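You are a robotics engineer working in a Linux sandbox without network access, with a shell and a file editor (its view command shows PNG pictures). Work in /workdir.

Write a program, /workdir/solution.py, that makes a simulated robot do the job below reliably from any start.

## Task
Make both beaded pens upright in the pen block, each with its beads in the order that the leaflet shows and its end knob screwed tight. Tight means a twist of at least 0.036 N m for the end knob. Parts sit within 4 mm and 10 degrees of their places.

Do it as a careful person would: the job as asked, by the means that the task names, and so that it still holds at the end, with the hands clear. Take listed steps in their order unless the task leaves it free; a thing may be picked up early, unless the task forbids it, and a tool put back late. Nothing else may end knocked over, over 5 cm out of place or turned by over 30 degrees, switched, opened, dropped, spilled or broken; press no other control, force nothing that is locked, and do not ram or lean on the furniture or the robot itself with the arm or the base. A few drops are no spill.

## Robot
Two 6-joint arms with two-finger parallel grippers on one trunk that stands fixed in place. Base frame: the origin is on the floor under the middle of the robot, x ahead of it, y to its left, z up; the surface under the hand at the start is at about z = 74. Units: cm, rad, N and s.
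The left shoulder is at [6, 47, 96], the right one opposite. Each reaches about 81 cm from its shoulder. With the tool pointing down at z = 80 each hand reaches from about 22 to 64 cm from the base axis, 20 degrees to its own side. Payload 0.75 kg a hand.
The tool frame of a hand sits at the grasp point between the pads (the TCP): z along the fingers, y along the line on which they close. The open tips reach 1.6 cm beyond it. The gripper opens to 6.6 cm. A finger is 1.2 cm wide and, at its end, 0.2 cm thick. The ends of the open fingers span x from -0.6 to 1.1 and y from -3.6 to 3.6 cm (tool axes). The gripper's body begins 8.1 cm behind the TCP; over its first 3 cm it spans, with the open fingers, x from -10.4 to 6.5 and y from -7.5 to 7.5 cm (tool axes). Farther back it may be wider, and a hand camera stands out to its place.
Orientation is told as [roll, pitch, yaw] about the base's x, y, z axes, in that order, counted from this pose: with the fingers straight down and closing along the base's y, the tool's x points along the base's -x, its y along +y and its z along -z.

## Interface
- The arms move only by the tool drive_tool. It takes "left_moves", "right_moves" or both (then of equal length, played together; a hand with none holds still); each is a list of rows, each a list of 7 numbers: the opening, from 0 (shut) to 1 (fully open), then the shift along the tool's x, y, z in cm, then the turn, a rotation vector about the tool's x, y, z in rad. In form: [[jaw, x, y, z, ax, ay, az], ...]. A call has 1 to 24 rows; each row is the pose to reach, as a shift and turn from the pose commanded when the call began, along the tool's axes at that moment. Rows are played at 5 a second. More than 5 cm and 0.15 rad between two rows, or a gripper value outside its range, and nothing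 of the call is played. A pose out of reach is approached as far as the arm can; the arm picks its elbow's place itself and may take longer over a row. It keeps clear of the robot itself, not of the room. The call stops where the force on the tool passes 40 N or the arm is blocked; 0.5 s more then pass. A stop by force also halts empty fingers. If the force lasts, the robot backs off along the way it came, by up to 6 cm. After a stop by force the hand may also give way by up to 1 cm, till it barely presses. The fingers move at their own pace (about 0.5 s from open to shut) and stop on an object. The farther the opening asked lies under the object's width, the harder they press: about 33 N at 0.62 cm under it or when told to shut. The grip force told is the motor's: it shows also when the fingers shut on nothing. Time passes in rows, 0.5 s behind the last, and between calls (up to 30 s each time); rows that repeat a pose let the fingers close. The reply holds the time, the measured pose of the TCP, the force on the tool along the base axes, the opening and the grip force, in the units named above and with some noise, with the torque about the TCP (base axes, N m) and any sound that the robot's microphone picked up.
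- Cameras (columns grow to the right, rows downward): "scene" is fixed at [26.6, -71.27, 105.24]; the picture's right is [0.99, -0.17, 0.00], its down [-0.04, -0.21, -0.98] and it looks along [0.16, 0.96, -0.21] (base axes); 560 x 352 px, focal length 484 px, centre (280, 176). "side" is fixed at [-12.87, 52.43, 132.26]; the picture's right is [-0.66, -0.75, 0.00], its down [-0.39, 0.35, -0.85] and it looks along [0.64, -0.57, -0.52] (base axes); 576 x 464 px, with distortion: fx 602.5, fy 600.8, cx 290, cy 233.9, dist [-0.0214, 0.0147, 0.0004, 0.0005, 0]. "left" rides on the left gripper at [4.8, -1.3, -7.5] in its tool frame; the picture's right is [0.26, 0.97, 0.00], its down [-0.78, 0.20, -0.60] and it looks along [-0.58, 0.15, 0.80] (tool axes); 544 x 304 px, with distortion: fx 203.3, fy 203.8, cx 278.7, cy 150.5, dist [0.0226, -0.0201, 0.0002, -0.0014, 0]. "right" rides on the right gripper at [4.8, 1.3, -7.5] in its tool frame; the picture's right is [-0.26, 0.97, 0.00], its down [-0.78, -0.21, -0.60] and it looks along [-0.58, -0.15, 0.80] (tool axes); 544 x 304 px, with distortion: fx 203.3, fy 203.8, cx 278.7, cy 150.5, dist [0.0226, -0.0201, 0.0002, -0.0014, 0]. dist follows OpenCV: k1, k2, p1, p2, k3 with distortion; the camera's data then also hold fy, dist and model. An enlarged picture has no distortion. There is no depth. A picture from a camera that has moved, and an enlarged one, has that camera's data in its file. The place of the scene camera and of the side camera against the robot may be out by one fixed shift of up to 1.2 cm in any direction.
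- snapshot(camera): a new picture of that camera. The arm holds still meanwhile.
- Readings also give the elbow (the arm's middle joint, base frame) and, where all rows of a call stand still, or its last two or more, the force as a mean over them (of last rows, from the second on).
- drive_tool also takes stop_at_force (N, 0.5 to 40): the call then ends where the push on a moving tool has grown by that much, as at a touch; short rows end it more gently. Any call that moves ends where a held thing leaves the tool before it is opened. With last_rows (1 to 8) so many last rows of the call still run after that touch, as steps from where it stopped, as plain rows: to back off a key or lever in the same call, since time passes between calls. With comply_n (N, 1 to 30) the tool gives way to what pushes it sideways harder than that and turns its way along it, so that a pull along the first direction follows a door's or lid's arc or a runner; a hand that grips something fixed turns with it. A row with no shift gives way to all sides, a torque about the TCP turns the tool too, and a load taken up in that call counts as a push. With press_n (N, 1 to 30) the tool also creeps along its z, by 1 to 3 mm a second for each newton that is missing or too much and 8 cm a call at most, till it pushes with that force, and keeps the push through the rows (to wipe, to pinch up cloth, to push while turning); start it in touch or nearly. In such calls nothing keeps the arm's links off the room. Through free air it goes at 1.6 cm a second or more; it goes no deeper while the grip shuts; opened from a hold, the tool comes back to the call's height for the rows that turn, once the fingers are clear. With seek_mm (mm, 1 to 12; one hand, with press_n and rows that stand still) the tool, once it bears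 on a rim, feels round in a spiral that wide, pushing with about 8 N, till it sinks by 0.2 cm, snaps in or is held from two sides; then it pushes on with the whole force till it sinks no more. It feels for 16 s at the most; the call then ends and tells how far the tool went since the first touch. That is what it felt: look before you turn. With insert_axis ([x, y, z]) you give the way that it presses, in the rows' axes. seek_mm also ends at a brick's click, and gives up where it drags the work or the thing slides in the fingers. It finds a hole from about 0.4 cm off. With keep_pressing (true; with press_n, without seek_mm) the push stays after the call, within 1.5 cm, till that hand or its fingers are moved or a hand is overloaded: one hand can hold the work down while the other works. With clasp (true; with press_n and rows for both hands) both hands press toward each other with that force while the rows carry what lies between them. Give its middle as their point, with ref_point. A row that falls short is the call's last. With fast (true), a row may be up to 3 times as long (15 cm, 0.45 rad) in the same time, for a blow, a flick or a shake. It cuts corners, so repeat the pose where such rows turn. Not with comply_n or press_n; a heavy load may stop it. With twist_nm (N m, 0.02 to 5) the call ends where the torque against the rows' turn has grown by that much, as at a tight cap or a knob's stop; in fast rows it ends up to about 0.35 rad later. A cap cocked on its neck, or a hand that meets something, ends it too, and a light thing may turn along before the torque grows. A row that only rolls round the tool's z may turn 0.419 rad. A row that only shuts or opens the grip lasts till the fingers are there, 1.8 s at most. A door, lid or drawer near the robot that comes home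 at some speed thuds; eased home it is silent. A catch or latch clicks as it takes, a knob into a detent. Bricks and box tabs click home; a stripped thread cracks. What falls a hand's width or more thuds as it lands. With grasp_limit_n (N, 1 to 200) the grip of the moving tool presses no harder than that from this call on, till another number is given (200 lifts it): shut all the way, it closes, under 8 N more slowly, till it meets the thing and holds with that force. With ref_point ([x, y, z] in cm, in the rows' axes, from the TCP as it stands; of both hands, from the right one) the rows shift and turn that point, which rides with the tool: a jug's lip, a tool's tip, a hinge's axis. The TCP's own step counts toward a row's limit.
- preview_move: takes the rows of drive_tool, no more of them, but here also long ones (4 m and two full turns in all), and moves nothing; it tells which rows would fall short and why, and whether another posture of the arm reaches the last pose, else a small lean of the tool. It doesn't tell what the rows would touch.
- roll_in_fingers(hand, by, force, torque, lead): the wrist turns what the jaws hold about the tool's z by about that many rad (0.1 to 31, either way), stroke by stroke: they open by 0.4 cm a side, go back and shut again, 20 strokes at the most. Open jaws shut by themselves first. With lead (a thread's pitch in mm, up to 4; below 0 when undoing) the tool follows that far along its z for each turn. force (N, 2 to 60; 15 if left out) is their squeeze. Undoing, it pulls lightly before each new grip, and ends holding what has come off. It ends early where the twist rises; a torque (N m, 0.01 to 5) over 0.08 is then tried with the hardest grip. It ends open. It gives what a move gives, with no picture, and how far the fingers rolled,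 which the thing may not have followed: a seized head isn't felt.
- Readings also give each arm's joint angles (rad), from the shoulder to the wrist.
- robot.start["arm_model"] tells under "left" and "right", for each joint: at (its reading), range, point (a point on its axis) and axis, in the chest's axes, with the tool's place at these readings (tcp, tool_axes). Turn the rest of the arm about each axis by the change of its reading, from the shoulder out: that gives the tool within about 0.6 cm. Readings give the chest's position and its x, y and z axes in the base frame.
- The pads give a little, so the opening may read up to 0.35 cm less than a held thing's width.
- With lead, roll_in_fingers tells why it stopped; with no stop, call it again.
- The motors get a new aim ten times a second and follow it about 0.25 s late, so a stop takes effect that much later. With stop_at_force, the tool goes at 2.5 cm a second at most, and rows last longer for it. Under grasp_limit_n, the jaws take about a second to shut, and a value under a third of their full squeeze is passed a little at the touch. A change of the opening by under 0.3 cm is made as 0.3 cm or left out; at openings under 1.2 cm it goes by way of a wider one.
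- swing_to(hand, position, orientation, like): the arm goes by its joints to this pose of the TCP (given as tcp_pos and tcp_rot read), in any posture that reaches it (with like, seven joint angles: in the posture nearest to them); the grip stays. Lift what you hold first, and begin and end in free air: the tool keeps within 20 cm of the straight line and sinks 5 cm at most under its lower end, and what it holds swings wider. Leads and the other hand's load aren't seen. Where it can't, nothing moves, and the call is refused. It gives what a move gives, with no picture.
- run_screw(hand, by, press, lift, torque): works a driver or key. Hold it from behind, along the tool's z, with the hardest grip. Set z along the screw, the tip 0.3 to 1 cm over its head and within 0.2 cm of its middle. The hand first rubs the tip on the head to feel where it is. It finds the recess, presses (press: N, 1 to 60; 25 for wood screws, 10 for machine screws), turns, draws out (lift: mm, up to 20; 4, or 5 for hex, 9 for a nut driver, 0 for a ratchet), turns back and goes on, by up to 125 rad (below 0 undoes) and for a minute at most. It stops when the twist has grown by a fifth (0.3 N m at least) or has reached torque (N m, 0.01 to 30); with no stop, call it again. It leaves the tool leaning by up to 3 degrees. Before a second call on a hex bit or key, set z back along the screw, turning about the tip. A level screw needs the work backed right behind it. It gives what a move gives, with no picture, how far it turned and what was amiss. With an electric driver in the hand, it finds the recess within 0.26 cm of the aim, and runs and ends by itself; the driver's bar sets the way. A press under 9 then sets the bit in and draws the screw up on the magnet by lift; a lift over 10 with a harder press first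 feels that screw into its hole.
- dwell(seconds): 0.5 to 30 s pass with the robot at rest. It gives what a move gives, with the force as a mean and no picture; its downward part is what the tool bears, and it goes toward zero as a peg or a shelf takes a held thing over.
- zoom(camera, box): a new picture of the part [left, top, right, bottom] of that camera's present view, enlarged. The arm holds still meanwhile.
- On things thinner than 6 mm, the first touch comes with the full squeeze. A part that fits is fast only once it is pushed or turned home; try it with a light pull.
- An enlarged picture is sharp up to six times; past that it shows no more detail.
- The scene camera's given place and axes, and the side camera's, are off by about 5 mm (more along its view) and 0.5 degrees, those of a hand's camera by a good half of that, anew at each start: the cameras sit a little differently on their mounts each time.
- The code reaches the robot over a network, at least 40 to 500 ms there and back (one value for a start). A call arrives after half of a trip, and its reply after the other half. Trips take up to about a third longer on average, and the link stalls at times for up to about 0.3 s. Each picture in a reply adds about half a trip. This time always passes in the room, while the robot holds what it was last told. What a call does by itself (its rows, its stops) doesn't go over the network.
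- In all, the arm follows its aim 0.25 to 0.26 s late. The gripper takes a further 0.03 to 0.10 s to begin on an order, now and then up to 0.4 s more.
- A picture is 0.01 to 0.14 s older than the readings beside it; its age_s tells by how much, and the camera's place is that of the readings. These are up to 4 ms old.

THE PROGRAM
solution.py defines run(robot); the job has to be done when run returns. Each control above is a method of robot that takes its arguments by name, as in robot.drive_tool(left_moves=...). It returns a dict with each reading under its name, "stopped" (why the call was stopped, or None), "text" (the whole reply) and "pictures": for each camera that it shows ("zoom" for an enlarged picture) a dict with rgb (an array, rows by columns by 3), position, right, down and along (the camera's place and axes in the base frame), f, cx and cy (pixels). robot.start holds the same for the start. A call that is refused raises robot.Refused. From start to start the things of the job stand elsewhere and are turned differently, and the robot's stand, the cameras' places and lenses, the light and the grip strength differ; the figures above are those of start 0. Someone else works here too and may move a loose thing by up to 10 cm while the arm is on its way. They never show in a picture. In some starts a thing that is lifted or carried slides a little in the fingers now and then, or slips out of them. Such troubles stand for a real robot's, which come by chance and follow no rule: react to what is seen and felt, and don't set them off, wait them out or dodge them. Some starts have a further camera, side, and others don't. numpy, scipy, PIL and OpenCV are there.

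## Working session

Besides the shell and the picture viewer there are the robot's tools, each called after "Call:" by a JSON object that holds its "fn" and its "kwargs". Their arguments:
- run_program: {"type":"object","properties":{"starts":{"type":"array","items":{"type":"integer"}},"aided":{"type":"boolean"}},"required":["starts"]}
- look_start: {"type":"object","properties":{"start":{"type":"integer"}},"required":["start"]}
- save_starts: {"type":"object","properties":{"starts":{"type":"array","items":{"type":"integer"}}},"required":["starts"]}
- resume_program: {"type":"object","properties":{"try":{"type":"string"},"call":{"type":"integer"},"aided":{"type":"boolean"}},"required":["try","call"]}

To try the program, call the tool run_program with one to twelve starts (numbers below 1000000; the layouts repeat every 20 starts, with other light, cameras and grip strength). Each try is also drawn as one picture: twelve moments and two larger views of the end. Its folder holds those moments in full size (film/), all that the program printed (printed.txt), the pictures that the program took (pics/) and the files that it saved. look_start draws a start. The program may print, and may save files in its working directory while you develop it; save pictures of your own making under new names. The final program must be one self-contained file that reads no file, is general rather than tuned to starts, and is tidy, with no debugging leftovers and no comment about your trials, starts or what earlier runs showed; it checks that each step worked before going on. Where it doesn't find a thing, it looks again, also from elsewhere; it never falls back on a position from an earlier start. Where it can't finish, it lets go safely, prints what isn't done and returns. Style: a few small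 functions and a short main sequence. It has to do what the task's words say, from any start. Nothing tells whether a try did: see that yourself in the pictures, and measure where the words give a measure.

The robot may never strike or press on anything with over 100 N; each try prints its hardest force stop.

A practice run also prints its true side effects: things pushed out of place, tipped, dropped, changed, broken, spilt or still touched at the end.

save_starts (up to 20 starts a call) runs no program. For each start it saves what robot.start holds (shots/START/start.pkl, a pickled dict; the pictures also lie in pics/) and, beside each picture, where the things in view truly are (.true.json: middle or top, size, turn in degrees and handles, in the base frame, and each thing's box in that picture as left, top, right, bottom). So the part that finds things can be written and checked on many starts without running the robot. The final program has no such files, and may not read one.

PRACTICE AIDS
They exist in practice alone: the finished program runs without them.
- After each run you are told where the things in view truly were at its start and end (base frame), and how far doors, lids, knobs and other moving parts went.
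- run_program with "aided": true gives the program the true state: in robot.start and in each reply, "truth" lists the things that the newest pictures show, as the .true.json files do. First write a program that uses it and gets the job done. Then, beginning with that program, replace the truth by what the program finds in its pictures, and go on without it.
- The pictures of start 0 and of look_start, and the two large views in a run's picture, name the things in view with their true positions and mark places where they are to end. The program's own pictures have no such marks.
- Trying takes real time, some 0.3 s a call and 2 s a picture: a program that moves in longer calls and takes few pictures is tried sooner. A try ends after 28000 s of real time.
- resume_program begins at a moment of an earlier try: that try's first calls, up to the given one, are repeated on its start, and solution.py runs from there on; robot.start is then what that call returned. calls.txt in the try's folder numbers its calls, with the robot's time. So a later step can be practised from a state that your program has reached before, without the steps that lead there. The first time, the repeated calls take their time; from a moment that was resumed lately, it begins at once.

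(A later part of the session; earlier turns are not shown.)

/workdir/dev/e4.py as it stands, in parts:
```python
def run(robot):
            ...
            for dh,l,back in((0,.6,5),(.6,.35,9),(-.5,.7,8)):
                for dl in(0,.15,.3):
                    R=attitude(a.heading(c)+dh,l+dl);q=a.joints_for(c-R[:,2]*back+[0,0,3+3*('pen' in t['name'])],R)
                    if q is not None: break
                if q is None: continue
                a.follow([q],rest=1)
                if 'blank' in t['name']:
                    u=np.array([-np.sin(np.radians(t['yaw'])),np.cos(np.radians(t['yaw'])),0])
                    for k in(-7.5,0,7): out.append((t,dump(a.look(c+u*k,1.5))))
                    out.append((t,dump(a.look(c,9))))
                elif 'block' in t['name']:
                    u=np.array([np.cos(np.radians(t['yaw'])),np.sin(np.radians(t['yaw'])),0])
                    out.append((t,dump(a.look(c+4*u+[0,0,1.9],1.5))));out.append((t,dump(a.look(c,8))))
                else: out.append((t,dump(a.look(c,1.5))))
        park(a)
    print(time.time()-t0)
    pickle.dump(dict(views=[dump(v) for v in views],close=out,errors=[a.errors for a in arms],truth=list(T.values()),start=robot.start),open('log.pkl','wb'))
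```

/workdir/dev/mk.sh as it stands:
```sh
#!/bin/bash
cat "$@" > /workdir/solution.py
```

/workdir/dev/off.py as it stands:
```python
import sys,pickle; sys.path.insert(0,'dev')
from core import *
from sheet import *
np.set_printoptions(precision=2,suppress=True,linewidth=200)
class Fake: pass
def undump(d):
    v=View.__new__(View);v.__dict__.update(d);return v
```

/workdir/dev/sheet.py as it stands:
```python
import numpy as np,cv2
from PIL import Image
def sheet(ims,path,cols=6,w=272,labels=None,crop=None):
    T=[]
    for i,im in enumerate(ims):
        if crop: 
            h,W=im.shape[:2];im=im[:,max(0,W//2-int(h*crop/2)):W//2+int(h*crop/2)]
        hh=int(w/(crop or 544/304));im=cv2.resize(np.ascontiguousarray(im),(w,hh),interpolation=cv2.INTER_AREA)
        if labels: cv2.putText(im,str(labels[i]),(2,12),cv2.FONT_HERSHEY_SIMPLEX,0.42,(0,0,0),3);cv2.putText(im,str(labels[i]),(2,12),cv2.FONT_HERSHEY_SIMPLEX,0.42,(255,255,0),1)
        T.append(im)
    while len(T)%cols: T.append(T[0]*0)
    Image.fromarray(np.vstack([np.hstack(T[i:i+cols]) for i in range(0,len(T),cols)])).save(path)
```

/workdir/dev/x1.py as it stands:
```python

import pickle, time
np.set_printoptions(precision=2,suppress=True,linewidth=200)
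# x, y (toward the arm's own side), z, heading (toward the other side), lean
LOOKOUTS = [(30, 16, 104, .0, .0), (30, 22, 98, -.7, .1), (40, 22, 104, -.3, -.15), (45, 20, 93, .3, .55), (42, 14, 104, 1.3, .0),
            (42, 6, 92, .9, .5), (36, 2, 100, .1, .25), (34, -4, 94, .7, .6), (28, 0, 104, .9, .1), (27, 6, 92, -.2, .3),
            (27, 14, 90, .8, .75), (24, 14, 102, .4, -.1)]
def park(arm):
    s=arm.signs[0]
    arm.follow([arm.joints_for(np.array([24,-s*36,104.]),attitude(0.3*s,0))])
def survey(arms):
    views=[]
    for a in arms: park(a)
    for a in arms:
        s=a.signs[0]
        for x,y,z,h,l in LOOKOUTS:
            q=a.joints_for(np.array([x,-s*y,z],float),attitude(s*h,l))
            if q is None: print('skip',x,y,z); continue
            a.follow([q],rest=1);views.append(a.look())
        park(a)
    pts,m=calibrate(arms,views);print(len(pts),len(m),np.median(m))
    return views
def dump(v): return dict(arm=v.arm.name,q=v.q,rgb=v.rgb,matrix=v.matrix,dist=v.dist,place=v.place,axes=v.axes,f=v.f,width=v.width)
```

View /workdir/v/a.png

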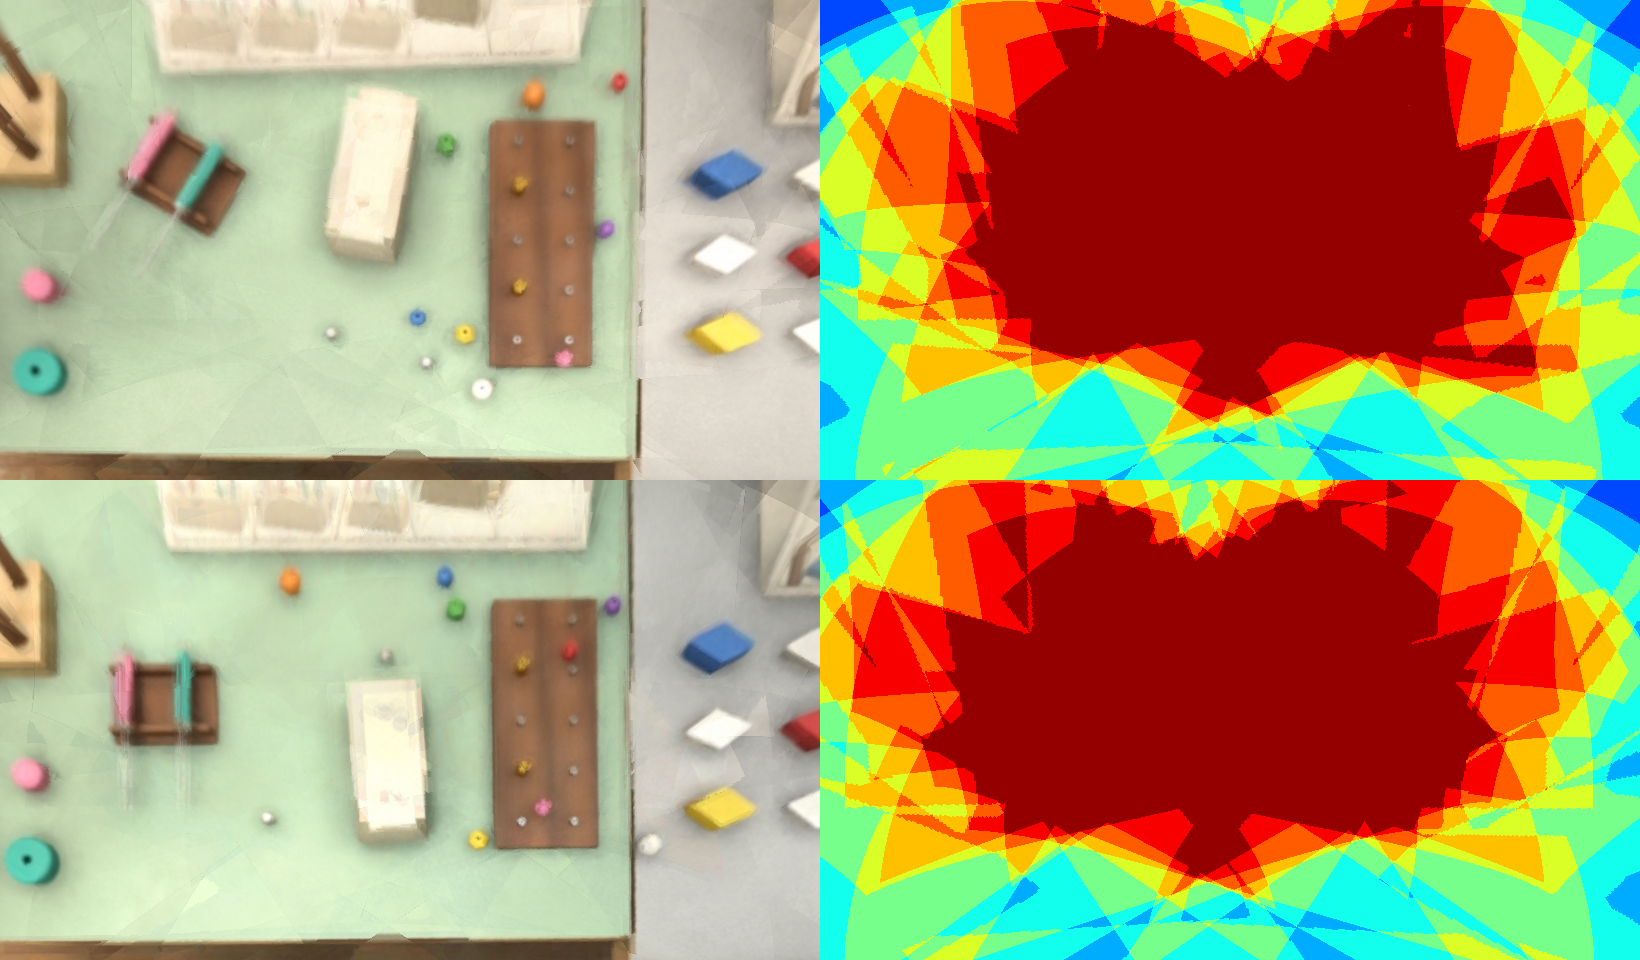

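View /workdir/v/b.png

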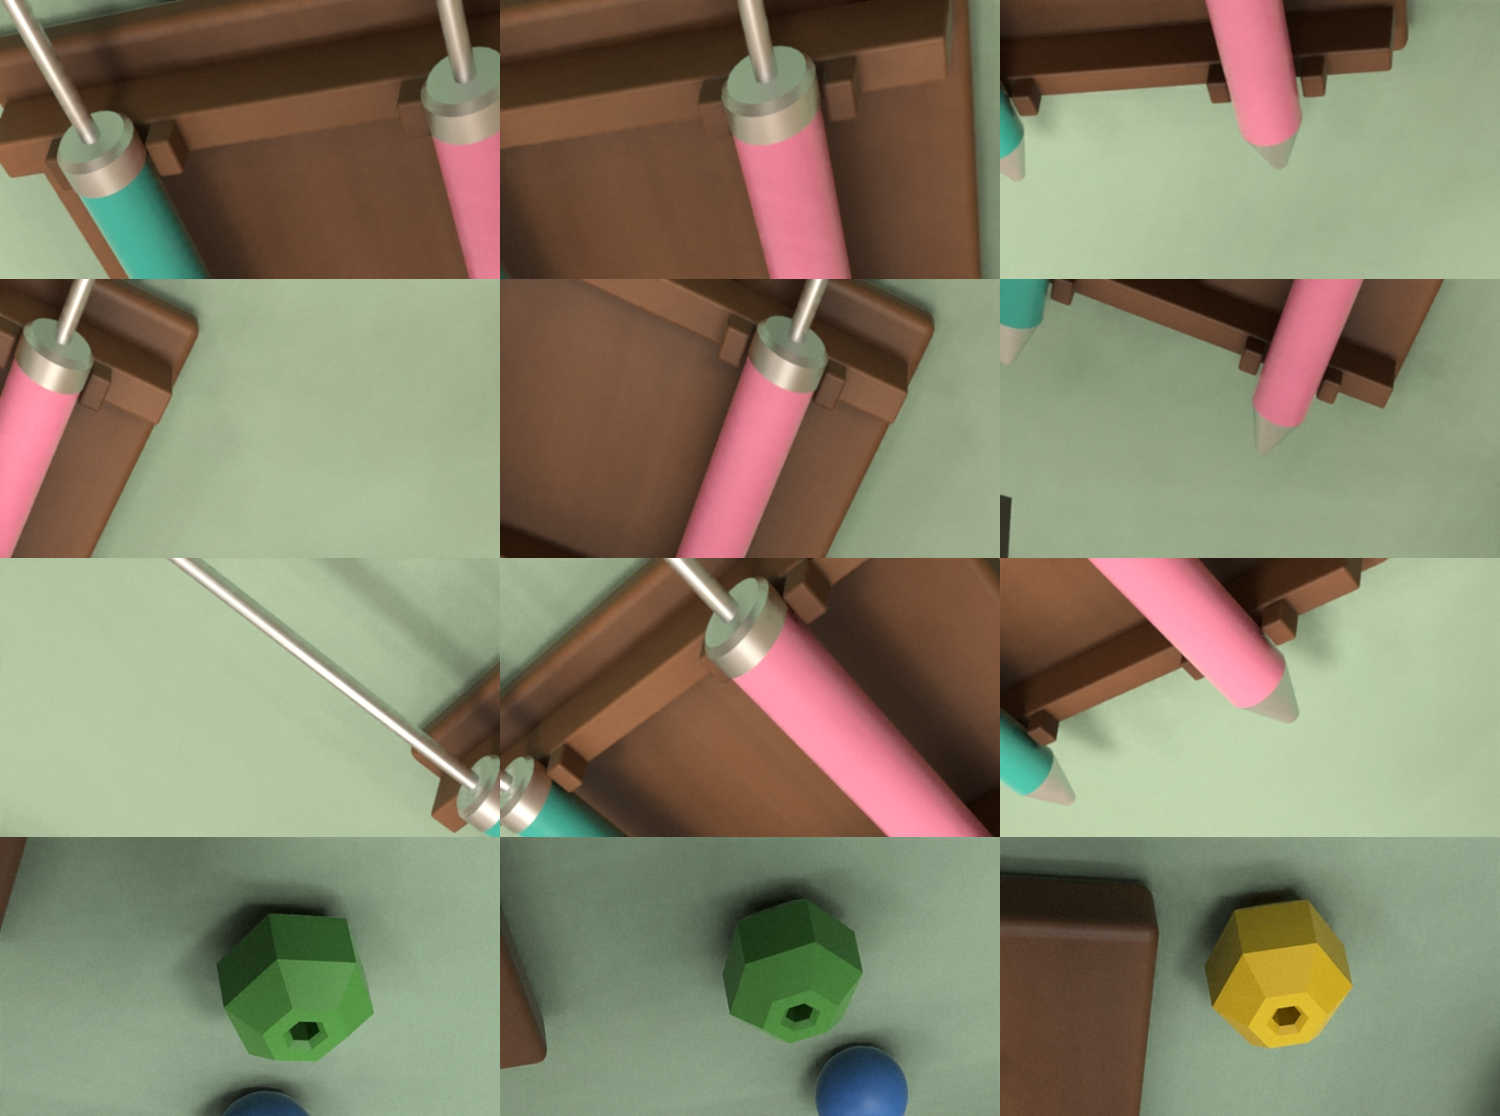

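```bash
cd /workdir
sed -i 's/for k in(-7.5,0,7): out/for k in(-7.5,7): out/; s/if (c\[1\]>0)!=(a.name==.left.) or t\[.name.\] in(.bead board.,.pen rest.): continue/if (c[1]>0)!=(a.name=="left") or not any(w in t["name"] for w in(" bead","end knob","blank")): continue/' dev/e4.py; grep -n "any(w" dev/e4.py; dev/mk.sh dev/core.py dev/x1.py dev/e4.py
```

```text
13:            if (c[1]>0)!=(a.name=="left") or not any(w in t["name"] for w in(" bead","end knob","blank")): continue
```

Call:
{"fn": "run_program", "kwargs": {"starts": [0,7,9,11], "aided": true}}

```text
start 0: the program ran to its end; ended at 204 s after 154 calls; force stops 0; side effects: none; picture: runs/009_start0/film.png
truly, at the start (base frame, cm): pen block middle [53.7, 4.7, 75.9], turned 89.0 degrees; round bead middle [42.9, -4.3, 74.7], turned -89.0 degrees; spacer bead middle [38.3, -11.9, 75.8], turned -93.0 degrees; large bead middle [41.1, 8.9, 75.0], turned 41.0 degrees; faceted bead middle [52.2, -8.2, 74.9], turned 163.0 degrees; round bead middle [58.3, -4.9, 74.7], turned -77.0 degrees; pen blank middle [37.4, 23.5, 76.2], turned -84.0 degrees; faceted bead middle [57.0, -14.8, 74.7], turned 14.0 degrees; round bead middle [44.7, -18.4, 75.6], turned 156.0 degrees; large bead middle [35.8, 11.9, 75.0], turned -59.0 degrees; spacer bead middle [48.3, -12.3, 75.8], turned -93.0 degrees; round bead middle [36.7, 5.2, 74.7], turned -139.0 degrees; pen blank middle [38.0, 18.0, 76.2], turned -84.0 degrees; end knob middle [54.0, 16.0, 74.7], turned 14.0 degrees; end knob middle [45.9, 9.1, 74.7], turned -143.0 degrees; spindle knob middle [40.9, 36.5, 75.1], turned -90.0 degrees
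truly, at the end (base frame, cm): pen block middle [53.7, 4.7, 75.9], turned 89.0 degrees; round bead middle [42.9, -4.3, 74.7], turned -89.0 degrees; spacer bead middle [38.3, -11.9, 75.8], turned -93.0 degrees; large bead middle [41.1, 8.9, 75.0], turned 41.0 degrees; faceted bead middle [52.2, -8.2, 74.9], turned 163.0 degrees; round bead middle [58.3, -4.9, 74.7], turned -77.0 degrees; pen blank middle [37.4, 23.5, 76.2], turned -84.0 degrees; faceted bead middle [57.0, -14.8, 74.7], turned 14.0 degrees; round bead middle [44.7, -18.4, 75.6], turned 156.0 degrees; large bead middle [35.8, 11.9, 75.0], turned -59.0 degrees; spacer bead middle [48.3, -12.3, 75.8], turned -93.0 degrees; round bead middle [36.7, 5.2, 74.7], turned -139.0 degrees; pen blank middle [38.0, 18.0, 76.2], turned -84.0 degrees; end knob middle [45.9, 9.1, 74.7], turned -143.0 degrees; spacer ring middle [32.4, 36.5, 75.0], turned -90.0 degrees; tall diamond tile middle [36.9, -32.0, 75.0], turned -96.0 degrees
839 3698 0.20775252467215916
82.37587022781372
249.46500372886658

start 7: the program ran to its end; ended at 238 s after 150 calls; force stops 0; side effects: none; picture: runs/009_start7/film.png
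truly, at the start (base frame, cm): pen block middle [52.8, 2.7, 75.9], turned 87.0 degrees; round bead middle [40.4, -21.9, 74.7], turned 124.0 degrees; spacer bead middle [41.6, -10.3, 75.8], turned -90.0 degrees; large bead middle [37.3, -1.0, 75.0], turned 116.0 degrees; faceted bead middle [60.3, -7.7, 74.7], turned -64.0 degrees; round bead middle [52.0, -15.9, 76.0], turned -50.0 degrees; pen blank middle [50.6, 26.1, 76.2], turned -86.0 degrees; faceted bead middle [47.3, -9.2, 75.8], turned 19.0 degrees; round bead middle [45.1, 11.6, 74.7], turned -155.0 degrees; large bead middle [60.3, -21.2, 75.0], turned -39.0 degrees; spacer bead middle [51.6, -10.3, 75.8], turned -90.0 degrees; round bead middle [61.8, 3.6, 74.7], turned -167.0 degrees; pen blank middle [51.1, 20.5, 76.2], turned -86.0 degrees; end knob middle [29.1, 10.7, 74.7], turned -19.0 degrees; end knob middle [41.5, 8.9, 74.7], turned 138.0 degrees; bead board middle [46.6, -12.9, 74.9], turned -90.0 degrees
truly, at the end (base frame, cm): pen block middle [52.8, 2.7, 75.9], turned 87.0 degrees; round bead middle [40.4, -21.9, 74.7], turned 124.0 degrees; spacer bead middle [41.6, -10.3, 75.8], turned -90.0 degrees; large bead middle [37.3, -1.0, 75.0], turned 116.0 degrees; faceted bead middle [60.3, -7.7, 74.7], turned -64.0 degrees; round bead middle [52.0, -15.9, 76.0], turned -50.0 degrees; pen blank middle [50.6, 26.1, 76.2], turned -86.0 degrees; faceted bead middle [47.3, -9.2, 75.8], turned 19.0 degrees; round bead middle [45.1, 11.6, 74.7], turned -155.0 degrees; large bead middle [60.3, -21.2, 75.0], turned -39.0 degrees; spacer bead middle [51.6, -10.3, 75.8], turned -90.0 degrees; round bead middle [61.8, 3.6, 74.7], turned -167.0 degrees; pen blank middle [51.1, 20.5, 76.2], turned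 -86.0 degrees; end knob middle [29.1, 10.7, 74.7], turned -19.0 degrees; end knob middle [41.5, 8.9, 74.7], turned 138.0 degrees; spacer ring middle [32.4, 36.5, 75.0], turned -90.0 degrees
813 3615 0.2068084111971403
89.28367328643799
270.1382546424866

start 9: the program ran to its end; ended at 265 s after 150 calls; force stops 0; side effects: none; picture: runs/009_start9/film.png
truly, at the start (base frame, cm): pen block middle [52.4, -4.2, 75.9], turned -14.0 degrees; round bead middle [63.4, -11.9, 74.7], turned 43.0 degrees; spacer bead middle [45.9, -17.4, 75.8], turned -90.0 degrees; large bead middle [37.5, -9.9, 75.0], turned 66.0 degrees; faceted bead middle [44.8, -26.7, 74.7], turned 144.0 degrees; round bead middle [55.1, -27.0, 74.7], turned 115.0 degrees; pen blank middle [55.2, 18.0, 76.2], turned -72.0 degrees; faceted bead middle [37.0, -14.8, 74.7], turned 111.0 degrees; round bead middle [35.0, -24.2, 74.7], turned -113.0 degrees; large bead middle [65.0, -19.9, 75.0], turned 150.0 degrees; spacer bead middle [55.9, -17.4, 75.8], turned -90.0 degrees; round bead middle [41.9, -21.6, 75.6], turned -156.0 degrees; pen blank middle [56.9, 12.7, 76.2], turned -72.0 degrees; end knob middle [42.2, 3.1, 74.7], turned 71.0 degrees; end knob middle [38.2, -5.1, 74.7], turned 33.0 degrees; spacer ring middle [37.4, 31.5, 75.0], turned -90.0 degrees
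truly, at the end (base frame, cm): pen block middle [52.4, -4.2, 75.9], turned -14.0 degrees; round bead middle [63.4, -11.9, 74.7], turned 43.0 degrees; spacer bead middle [45.9, -17.4, 75.8], turned -90.0 degrees; large bead middle [37.5, -9.9, 75.0], turned 66.0 degrees; faceted bead middle [44.8, -26.7, 74.7], turned 144.0 degrees; round bead middle [55.1, -27.0, 74.7], turned 115.0 degrees; pen blank middle [55.2, 18.0, 76.2], turned -72.0 degrees; faceted bead middle [37.0, -14.8, 74.7], turned 111.0 degrees; round bead middle [35.0, -24.2, 74.7], turned -113.0 degrees; large bead middle [65.0, -19.9, 75.0], turned 150.0 degrees; spacer bead middle [55.9, -17.4, 75.8], turned -90.0 degrees; round bead middle [41.9, -21.6, 75.6], turned -156.0 degrees; pen blank middle [56.9, 12.7, 76.2], turned -72.0 degrees; end knob middle [42.2, 3.1, 74.7], turned 71.0 degrees; end knob middle [38.2, -5.1, 74.7], turned 33.0 degrees; spacer ring middle [37.4, 31.5, 75.0], turned -90.0 degrees
861 3787 0.20865186472083988
92.91798663139343
284.0857937335968

start 11: the program ran to its end; ended at 257 s after 152 calls; force stops 0; side effects: none; picture: runs/009_start11/film.png
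truly, at the start (base frame, cm): pen block middle [51.2, 2.3, 75.9], turned -161.0 degrees; round bead middle [29.6, -4.9, 74.7], turned 44.0 degrees; spacer bead middle [40.9, -12.4, 75.8], turned -90.0 degrees; large bead middle [61.4, -13.7, 75.0], turned -115.0 degrees; faceted bead middle [42.3, -18.4, 75.6], turned -84.0 degrees; round bead middle [40.4, -6.6, 74.7], turned -107.0 degrees; pen blank middle [41.9, 26.1, 76.2], turned -115.0 degrees; faceted bead middle [56.1, -25.3, 74.8], turned -16.0 degrees; round bead middle [50.3, -5.6, 74.7], turned 113.0 degrees; large bead middle [31.6, -14.2, 75.0], turned -87.0 degrees; spacer bead middle [50.9, -12.4, 75.8], turned -90.0 degrees; round bead middle [43.9, 11.4, 74.7], turned -103.0 degrees; pen blank middle [39.6, 21.0, 76.2], turned -115.0 degrees; end knob middle [57.6, 21.1, 74.7], turned -82.0 degrees; end knob middle [40.0, 1.6, 74.7], turned 132.0 degrees; pen rest middle [43.6, 22.2, 75.0], turned -115.0 degrees
truly, at the end (base frame, cm): pen block middle [51.2, 2.3, 75.9], turned -161.0 degrees; round bead middle [29.6, -4.9, 74.7], turned 44.0 degrees; spacer bead middle [40.9, -12.4, 75.8], turned -90.0 degrees; large bead middle [61.4, -13.7, 75.0], turned -115.0 degrees; faceted bead middle [42.3, -18.4, 75.6], turned -84.0 degrees; round bead middle [40.4, -6.6, 74.7], turned -107.0 degrees; pen blank middle [41.9, 26.1, 76.2], turned -115.0 degrees; faceted bead middle [56.1, -25.3, 74.8], turned -16.0 degrees; round bead middle [50.3, -5.6, 74.7], turned 113.0 degrees; large bead middle [31.6, -14.2, 75.0], turned -87.0 degrees; spacer bead middle [50.9, -12.4, 75.8], turned -90.0 degrees; round bead middle [43.9, 11.4, 74.7], turned -103.0 degrees; pen blank middle [39.6, 21.0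, 76.2], turned -115.0 degrees; end knob middle [57.6, 21.1, 74.7], turned -82.0 degrees; end knob middle [40.0, 1.6, 74.7], turned 132.0 degrees; spacer ring middle [32.4, 36.5, 75.0], turned -90.0 degrees
843 3719 0.2223997703810316
92.90952849388123
282.1514995098114
```

```bash
cd /workdir && ls -la . dev && cat dev/core.py
```

```text
.:
total 56
drwxr-xr-x  8 agent agent  4096 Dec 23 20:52 .
drwxr-xr-x 22 root  root   4096 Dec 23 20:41 ..
drwxr-xr-x  2 agent agent  4096 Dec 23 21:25 dev
drwxr-xr-x  2 agent agent  4096 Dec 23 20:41 pics
drwxr-xr-x 16 agent agent  4096 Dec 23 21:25 runs
drwxr-xr-x 22 agent agent  4096 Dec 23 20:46 shots
-rw-r--r--  1 agent agent 19110 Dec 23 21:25 solution.py
drwxr-xr-x  3 agent agent  4096 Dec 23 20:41 start0
drwxr-xr-x  2 agent agent  4096 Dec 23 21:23 v

dev:
total 96
drwxr-xr-x 2 agent agent  4096 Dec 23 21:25 .
drwxr-xr-x 8 agent agent  4096 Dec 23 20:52 ..
-rw-r--r-- 1 agent agent  1499 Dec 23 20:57 an1.py
-rw-r--r-- 1 agent agent  1570 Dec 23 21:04 an2.py
-rw-r--r-- 1 agent agent   496 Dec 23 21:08 an3.py
-rw-r--r-- 1 agent agent 16386 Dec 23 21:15 core.py
-rw-r--r-- 1 agent agent  1119 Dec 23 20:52 e1.py
-rw-r--r-- 1 agent agent   798 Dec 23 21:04 e2.py
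-rw-r--r-- 1 agent agent  1057 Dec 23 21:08 e3.py
-rw-r--r-- 1 agent agent  1593 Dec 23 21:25 e4.py
-rw-r--r-- 1 agent agent  3081 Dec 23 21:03 fit.py
-rw-r--r-- 1 agent agent  1288 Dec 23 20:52 lib0.py
-rwxr-xr-x 1 agent agent    44 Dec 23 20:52 mk.sh
-rw-r--r-- 1 agent agent   231 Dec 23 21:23 off.py
-rw-r--r-- 1 agent agent  7121 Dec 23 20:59 sfm.py
-rw-r--r-- 1 agent agent   693 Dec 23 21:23 sheet.py
-rw-r--r-- 1 agent agent  1125 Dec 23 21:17 t2.py
-rw-r--r-- 1 agent agent  1134 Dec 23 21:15 t_cal.py
-rw-r--r-- 1 agent agent  1131 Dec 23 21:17 x1.py
"""Builds two beaded pens upright in the pen block."""
import itertools

import cv2
import numpy as np
from numpy.linalg import norm
from scipy.optimize import least_squares
from scipy.spatial.transform import Rotation

UP = np.array([0.0, 0.0, 1.0])
DOWN = np.diag([-1.0, 1.0, -1.0])          # tool axes with the fingers straight down


class Trouble(Exception):
    """A step did not work."""


# ---------------------------------------------------------------- geometry

def unit(v):
    return v / norm(v, axis=-1, keepdims=True)


def turn(vector):
    return cv2.Rodrigues(np.asarray(vector, float))[0]


def turn_of(matrix):
    return Rotation.from_matrix(matrix).as_rotvec()


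def rot_y(a):
    return np.array([[np.cos(a), 0, np.sin(a)], [0, 1, 0], [-np.sin(a), 0, np.cos(a)]])


def rot_z(a):
    return np.array([[np.cos(a), -np.sin(a), 0], [np.sin(a), np.cos(a), 0], [0, 0, 1]])


def wrap(a):
    return (a + np.pi) % (2 * np.pi) - np.pi


def attitude(heading, lean, spin=0.0):
    """Tool axes with the fingers leaning from straight down toward a heading."""
    return rot_z(heading) @ rot_y(np.pi - lean) @ rot_z(spin)


def crossing(origins, rays):
    """The point nearest to some rays."""
    across = np.eye(3) - rays[:, :, None] * rays[:, None, :]
    return np.linalg.solve(across.sum(0) + 1e-9 * np.eye(3), np.einsum('nij,nj->i', across, origins))


# ---------------------------------------------------------------- one arm

class Arm:
    """An arm that is steered by the true pose of its tool.

    Its errors are 6 joint offsets, the base's tilt (2) and shift (3), the camera's turn (3) and
    shift (3) on its mount, and the sag of three joints under gravity.
    """
    ERROR_SIZE = np.array([.015, .01, .01, .05, .05, .05] + [.005] * 2 + [.3] * 3
                          + [.004] * 3 + [.3] * 3 + [.002] * 3)
    PLAY = np.array([.006, .018, .011, .006, .008, .006])      # a joint's dead band, rad

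    def __init__(self, robot, name):
        self.robot, self.name = robot, name
        model = robot.start['arm_model'][name]
        self.signs = np.array([1, 1, 1, 1, 1, 1] if name == 'right' else [-1, 1, 1, -1, 1, -1])
        points, chest = np.array(model['point']), np.array(robot.start['chest position'])
        self.shoulder = points[1] + chest
        self.links = norm(np.diff([points[1], points[3], points[5], model['tcp']], axis=0), axis=1)
        upper = points[3] - points[1]
        self.crank = np.arctan2(norm(upper[:2]), upper[2]) - model['at'][1]
        self.limits = np.delete(model['range'], 2, 0)
        self.errors = np.zeros(len(self.ERROR_SIZE))
        self.q = np.delete(model['at'], 2) * self.signs
        self.aim = self.q.copy()
        self.rising_lag = -self.PLAY / 2
        self.jaw = 1.0
        self.reply = robot.start
        place, axes = self.read_pose(self.q)
        picture = robot.start['pictures'][name]
        self.mount = axes.T @ (picture['position'] - place), axes.T @ camera_axes(picture)

    def read_pose(self, q):
        """The tool's place and axes as the robot reads them at joint angles q."""
        yaw = rot_z(q[0])
        fore = yaw @ rot_y(q[1] + q[2])
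        axes = fore @ rot_z(q[3]) @ rot_y(q[4]) @ rot_z(q[5])
        upper = yaw @ rot_y(q[1] + self.crank)
        return self.shoulder + self.links @ [upper[:, 2], fore[:, 2], axes[:, 2]], axes

    def read_joints(self, place, axes, flip=1):
        """The inverse of read_pose; None where the arm is too short."""
        upper, fore, hand = self.links
        wrist = place - hand * axes[:, 2] - self.shoulder
        far = norm(wrist)
        if not 15 < far < upper + fore:
            return None
        bend = np.arccos((far ** 2 - upper ** 2 - fore ** 2) / (2 * upper * fore))
        pitch = np.arccos(wrist[2] / far) - np.arcsin(fore * np.sin(bend) / far)
        yaw = np.arctan2(wrist[1], wrist[0])
        rest = (rot_z(yaw) @ rot_y(pitch + bend)).T @ axes
        return np.array([yaw, pitch - self.crank, bend + self.crank,
                         np.arctan2(flip * rest[1, 2], flip * rest[0, 2]),
                         flip * np.arccos(np.clip(rest[2, 2], -1, 1)),
                         np.arctan2(flip * rest[2, 1], -flip * rest[2, 0])])

    def offsets(self, q, errors):
        fore, tool = q[1] + q[2], np.sin(q[1] + q[2]) * np.cos(q[4]) + np.cos(q[1] + q[2]) * np.sin(q[4]) * np.cos(q[3])
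        wrist = np.cos(fore) * np.sin(q[4]) + np.sin(fore) * np.cos(q[4]) * np.cos(q[3])
        loads = [0, np.sin(q[1] + self.crank) + .6 * np.sin(fore) + .15 * tool, np.sin(fore) + .25 * tool, 0, wrist, 0]
        return errors[:6] + np.array([0, errors[17], errors[18], 0, errors[19], 0]) * loads

    def pose(self, q=None, errors=None):
        """The tool's true place and axes."""
        q, errors = self.q if q is None else q, self.errors if errors is None else errors
        place, axes = self.read_pose(q + self.offsets(q, errors))
        tilt = turn([*errors[6:8], 0])
        return self.shoulder + errors[8:11] + tilt @ (place - self.shoulder), tilt @ axes

    def camera_pose(self, q, errors=None):
        errors = self.errors if errors is None else errors
        place, axes = self.pose(q, errors)
        return place + axes @ (self.mount[0] + errors[14:17]), axes @ turn(errors[11:14]) @ self.mount[1]

    def joints_for(self, place, axes, flip=1):
        """The joint readings at which the tool truly has this pose; None if there are none."""
        tilt = turn([*self.errors[6:8], 0])
        q = self.read_joints(self.shoulder + tilt.T @ (place - self.shoulder - self.errors[8:11]), tilt.T @ axes, flip)
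        if q is None:
            return None
        q = wrap(q - self.offsets(q, self.errors))
        inside = (q > self.limits[:, 0] + .05) & (q < self.limits[:, 1] - .05)
        return q if inside.all() and q[2] > self.crank + .22 else None

    def heading(self, place):
        return np.arctan2(*(place - self.shoulder)[1::-1])

    def note(self, reply):
        """Takes the joint angles from a reply, refined by the finer reading of the tool's place."""
        self.reply = reply
        q = np.delete(reply[self.name + '_joint angles'], 2) * self.signs
        place = self.read_pose(q)[0]
        slope = np.array([self.read_pose(q + 1e-4 * e)[0] - place for e in np.eye(6)]).T / 1e-4
        miss = reply[self.name + '_tcp_pos'] - place
        self.q = q + slope.T @ np.linalg.solve(slope @ slope.T + 100 * np.eye(3), miss)

    @property
    def width(self):
        return self.reply[self.name + '_width']

    def play(self, aims, **options):
        """Sends joint aims as rows, in as many calls as it takes."""
        aims = list(aims)
        while aims:
            place, axes = self.read_pose(self.aim)
            rows = []
            while aims and len(rows) < 24 and not (rows and norm(rows[-1][4:]) > 2.8):
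                self.aim = aims.pop(0)
                goal, goal_axes = self.read_pose(self.aim)
                rows.append([float(v) for v in (self.jaw, *axes.T @ (goal - place), *turn_of(axes.T @ goal_axes))])
            before = self.q
            self.note(self.robot.drive_tool(**{self.name + '_moves': rows}, **options))
            if self.reply['stopped']:
                self.aim = self.q.copy()
                raise Trouble(f'the {self.name} arm stopped: {self.reply["stopped"]}')
            lag, moved = self.q - self.aim, self.q - before
            held = np.clip(self.rising_lag, lag - self.PLAY, lag)
            self.rising_lag = np.where(moved > .002, lag, np.where(moved < -.002, lag - self.PLAY, held))

    def steps(self, start, end, pace):
        """Joint aims from start to end, at most pace cm apart at the tool."""
        knots = [self.read_pose(q) for q in np.linspace(start, end, 9)]
        shift = max(norm(a[0] - b[0]) for a, b in zip(knots, knots[1:]))
        angle = max(norm(turn_of(a[1].T @ b[1])) for a, b in zip(knots, knots[1:]))
        count = max(8 * shift / pace, 8 * angle / .13, np.abs(end - start).max() / .2, 1)
        return list(np.linspace(start, end, int(np.ceil(count)) + 1)[1:])

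    def lead(self, q, start):
        """The aim that brings the joints from start to q, in spite of their friction."""
        lag = np.where(q > start, self.rising_lag, self.rising_lag + self.PLAY)
        return q - lag

    def follow(self, path, pace=4.0, rest=0, **options):
        """Moves through a list of joint readings."""
        aims, last = [self.aim], self.q
        for q in path:
            aims += self.steps(aims[-1], self.lead(q, last), pace)
            last = q
        self.play(aims[1:] + aims[-1:] * rest, **options)

    def look(self, point=None, radius=None):
        """A picture from the hand's camera: all of it, or enlarged on a ball around a point."""
        if point is None:
            picture = self.robot.snapshot(camera=self.name)['pictures'][self.name]
        else:
            whole = View(self, self.robot.start['pictures'][self.name], self.q)
            height, width = whole.rgb.shape[:2]
            ball = whole.project(point + radius * np.vstack([whole.axes.T[:2], -whole.axes.T[:2]]))
            half = max(np.ptp(ball[:, 1]), np.ptp(ball[:, 0]) * height / width, height / 6) / 2
            half = np.array([width / height, 1]) * min(half, height / 2.2)
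            middle = np.clip(ball.mean(0), half, [width, height] - half)
            box = [int(round(v)) for v in (*middle - half, *middle + half)]
            picture = self.robot.zoom(camera=self.name, box=box)['pictures']['zoom']
        axes = camera_axes(picture) @ self.mount[1].T
        q = self.read_joints(picture['position'] - axes @ self.mount[0], axes, np.sign(self.q[4]))
        return View(self, picture, self.q if q is None or np.abs(q - self.q).max() > .05 else q)


# ---------------------------------------------------------------- pictures

def camera_axes(picture):
    u, _, v = np.linalg.svd(np.array([picture['right'], picture['down'], picture['along']]).T)
    return u @ v


class View:
    """A picture from a hand's camera, with the camera's true place and axes."""

    def __init__(self, arm, picture, q):
        self.arm, self.q, self.rgb, self.width = arm, q, picture['rgb'], arm.width
        self.f = picture['f']
        self.matrix = np.array([[self.f, 0, picture['cx'] - .5], [0, picture.get('fy', self.f), picture['cy'] - .5], [0, 0, 1]])
        self.dist = np.array(picture.get('dist', np.zeros(5)), float)
        self.update()

    def update(self):
        self.place, self.axes = self.arm.camera_pose(self.q)

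    def project(self, points):
        local = (np.reshape(points, (-1, 3)) - self.place) @ self.axes
        flat = local[:, :2] / np.maximum(local[:, 2:], 1e-3)
        r2 = np.minimum((flat ** 2).sum(1, keepdims=True), 3.0)
        k1, k2, p1, p2 = self.dist[:4]
        bent = flat * (1 + k1 * r2 + k2 * r2 ** 2 + 2 * np.clip(flat, -2, 2) @ [[p2], [p1]]) + r2 * [p2, p1]
        return bent * np.diag(self.matrix)[:2] + self.matrix[:2, 2]

    def flat(self, pixels):
        return cv2.undistortPoints(np.reshape(pixels, (-1, 1, 2)).astype(float), self.matrix, self.dist)[:, 0]

    def rays(self, pixels):
        flat = self.flat(pixels)
        return unit(np.c_[flat, np.ones(len(flat))] @ self.axes.T)

    def at_height(self, pixels, z):
        rays = self.rays(pixels)
        return self.place + rays * ((z - self.place[2]) / rays[:, 2:])


# ---------------------------------------------------------------- calibration

def landmarks(view):
    """SIFT points of a picture, away from the black fingers."""
    bright = cv2.morphologyEx((view.rgb.max(2) > 75).astype(np.uint8), cv2.MORPH_CLOSE, np.ones((9, 9)))
    sift = cv2.SIFT_create(1200, contrastThreshold=.02, enable_precise_upscale=True)
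    points, marks = sift.detectAndCompute(cv2.cvtColor(view.rgb, cv2.COLOR_RGB2GRAY), cv2.erode(bright, np.ones((7, 7))))
    return view.flat([p.pt for p in points]), np.sqrt(marks / marks.sum(1, keepdims=True))


def matches(a, b):
    likeness = a @ b.T
    best = likeness.argmax(1)
    gaps = np.sqrt(2.00001 - 2 * np.partition(likeness, -2, axis=1)[:, -2:])
    good = np.flatnonzero((likeness.argmax(0)[best] == np.arange(len(a))) & (gaps[:, 1] < .75 * gaps[:, 0]))
    return good, best[good]


def tracks(views, flats, pairs, slack):
    """Chains the matches that agree with the cameras' poses; gives 3D points and their sightings."""
    rays = [unit(np.c_[f, np.ones(len(f))] @ v.axes.T) for v, f in zip(views, flats)]
    groups = {}
    for (i, j), (a, b) in pairs.items():
        good = np.abs(np.cross(rays[i][a], rays[j][b]) @ unit(views[i].place - views[j].place)) < slack
        for m, n in zip(a[good], b[good]):
            one, two = groups.get((i, m), {i: m}), groups.get((j, n), {j: n})
            if one is not two and not one.keys() & two.keys():
                one.update(two)
                groups.update({key: one for key in one.items()})
    points, sightings = [], []
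    for group in {id(g): g for g in groups.values() if len(g) > 2}.values():
        origins, seen = np.array([views[i].place for i in group]), np.array([rays[i][m] for i, m in group.items()])
        point = crossing(origins, seen)
        if np.median(norm(unit(point - origins) - seen, axis=1)) < slack and 8 < norm(point - origins, axis=1).min() < 120:
            sightings += [(i, len(points), *flats[i][m]) for i, m in group.items()]
            points.append(point)
    return np.array(points), np.array(sightings)


def adjust(arms, views, points, sightings, scales):
    """Bundle adjustment of the arms' errors and the points; gives the misses in pixels."""
    which, point = sightings[:, :2].T.astype(int)
    size, f = len(Arm.ERROR_SIZE), views[0].f
    prior = np.tile(Arm.ERROR_SIZE, len(arms)) ** -2.0
    for scale in scales:
        slopes = np.zeros((len(views), 6, size * len(arms)))
        for view, slope in zip(views, slopes):
            for k in range(size):
                place, axes = view.arm.camera_pose(view.q, view.arm.errors + 1e-5 * np.eye(size)[k])
                spin = axes @ view.axes.T
                slope[:, arms.index(view.arm) * size + k] = np.r_[spin[2, 1], spin[0, 2], spin[1, 0], place - view.place] / 1e-5
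        axes, offset = np.array([v.axes for v in views])[which], points[point] - np.array([v.place for v in views])[which]
        local = np.einsum('nji,nj->ni', axes, offset)
        depth = np.maximum(local[:, 2:], 1)
        miss = (local[:, :2] / depth - sightings[:, 2:]) * f
        weight = 2 / np.sqrt(1 + (miss ** 2).sum(1, keepdims=True) / scale ** 2)
        by_point = (axes[:, :, :2] - axes[:, :, 2:] * (local[:, :2] / depth)[:, None]).transpose(0, 2, 1) * (f * weight / depth)[..., None]
        by_error = np.concatenate([np.cross(by_point, offset[:, None]), -by_point], 2) @ slopes[which]
        own, mixed, pull = np.zeros((len(points), 3, 3)) + 1e-3 * np.eye(3), np.zeros((len(points), 3, len(prior))), np.zeros((len(points), 3))
        np.add.at(own, point, by_point.transpose(0, 2, 1) @ by_point)
        np.add.at(mixed, point, by_point.transpose(0, 2, 1) @ by_error)
        np.add.at(pull, point, np.einsum('nij,ni->nj', by_point, miss * weight))
        own = np.linalg.inv(own)
        flat, shared = by_error.reshape(-1, len(prior)), (own @ mixed).reshape(-1, len(prior))
        step = -np.linalg.solve(flat.T @ flat + np.diag(prior) - mixed.reshape(-1, len(prior)).T @ shared,
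                                flat.T @ (miss * weight).ravel() + prior * np.concatenate([a.errors for a in arms]) - shared.T @ pull.ravel())
        points -= np.einsum('nij,nj->ni', own, pull + mixed @ step)
        for arm, change in zip(arms, step.reshape(len(arms), -1)):
            arm.errors = arm.errors + change
        for view in views:
            view.update()
    return norm(miss, axis=1)


def calibrate(arms, views):
    """Finds the arms' errors from pictures of the same things taken in many postures."""
    flats, marks = zip(*map(landmarks, views))
    pairs = {(i, j): matches(marks[i], marks[j]) for i, j in itertools.combinations(range(len(views)), 2)}
    for slack, scales in ((.1, np.geomspace(10, 1, 8)), (.012, np.geomspace(2, .5, 5)), (.005, [.5] * 4)):
        points, sightings = tracks(views, flats, pairs, slack)
        misses = adjust(arms, views, points, sightings, scales)
    return points, misses
```

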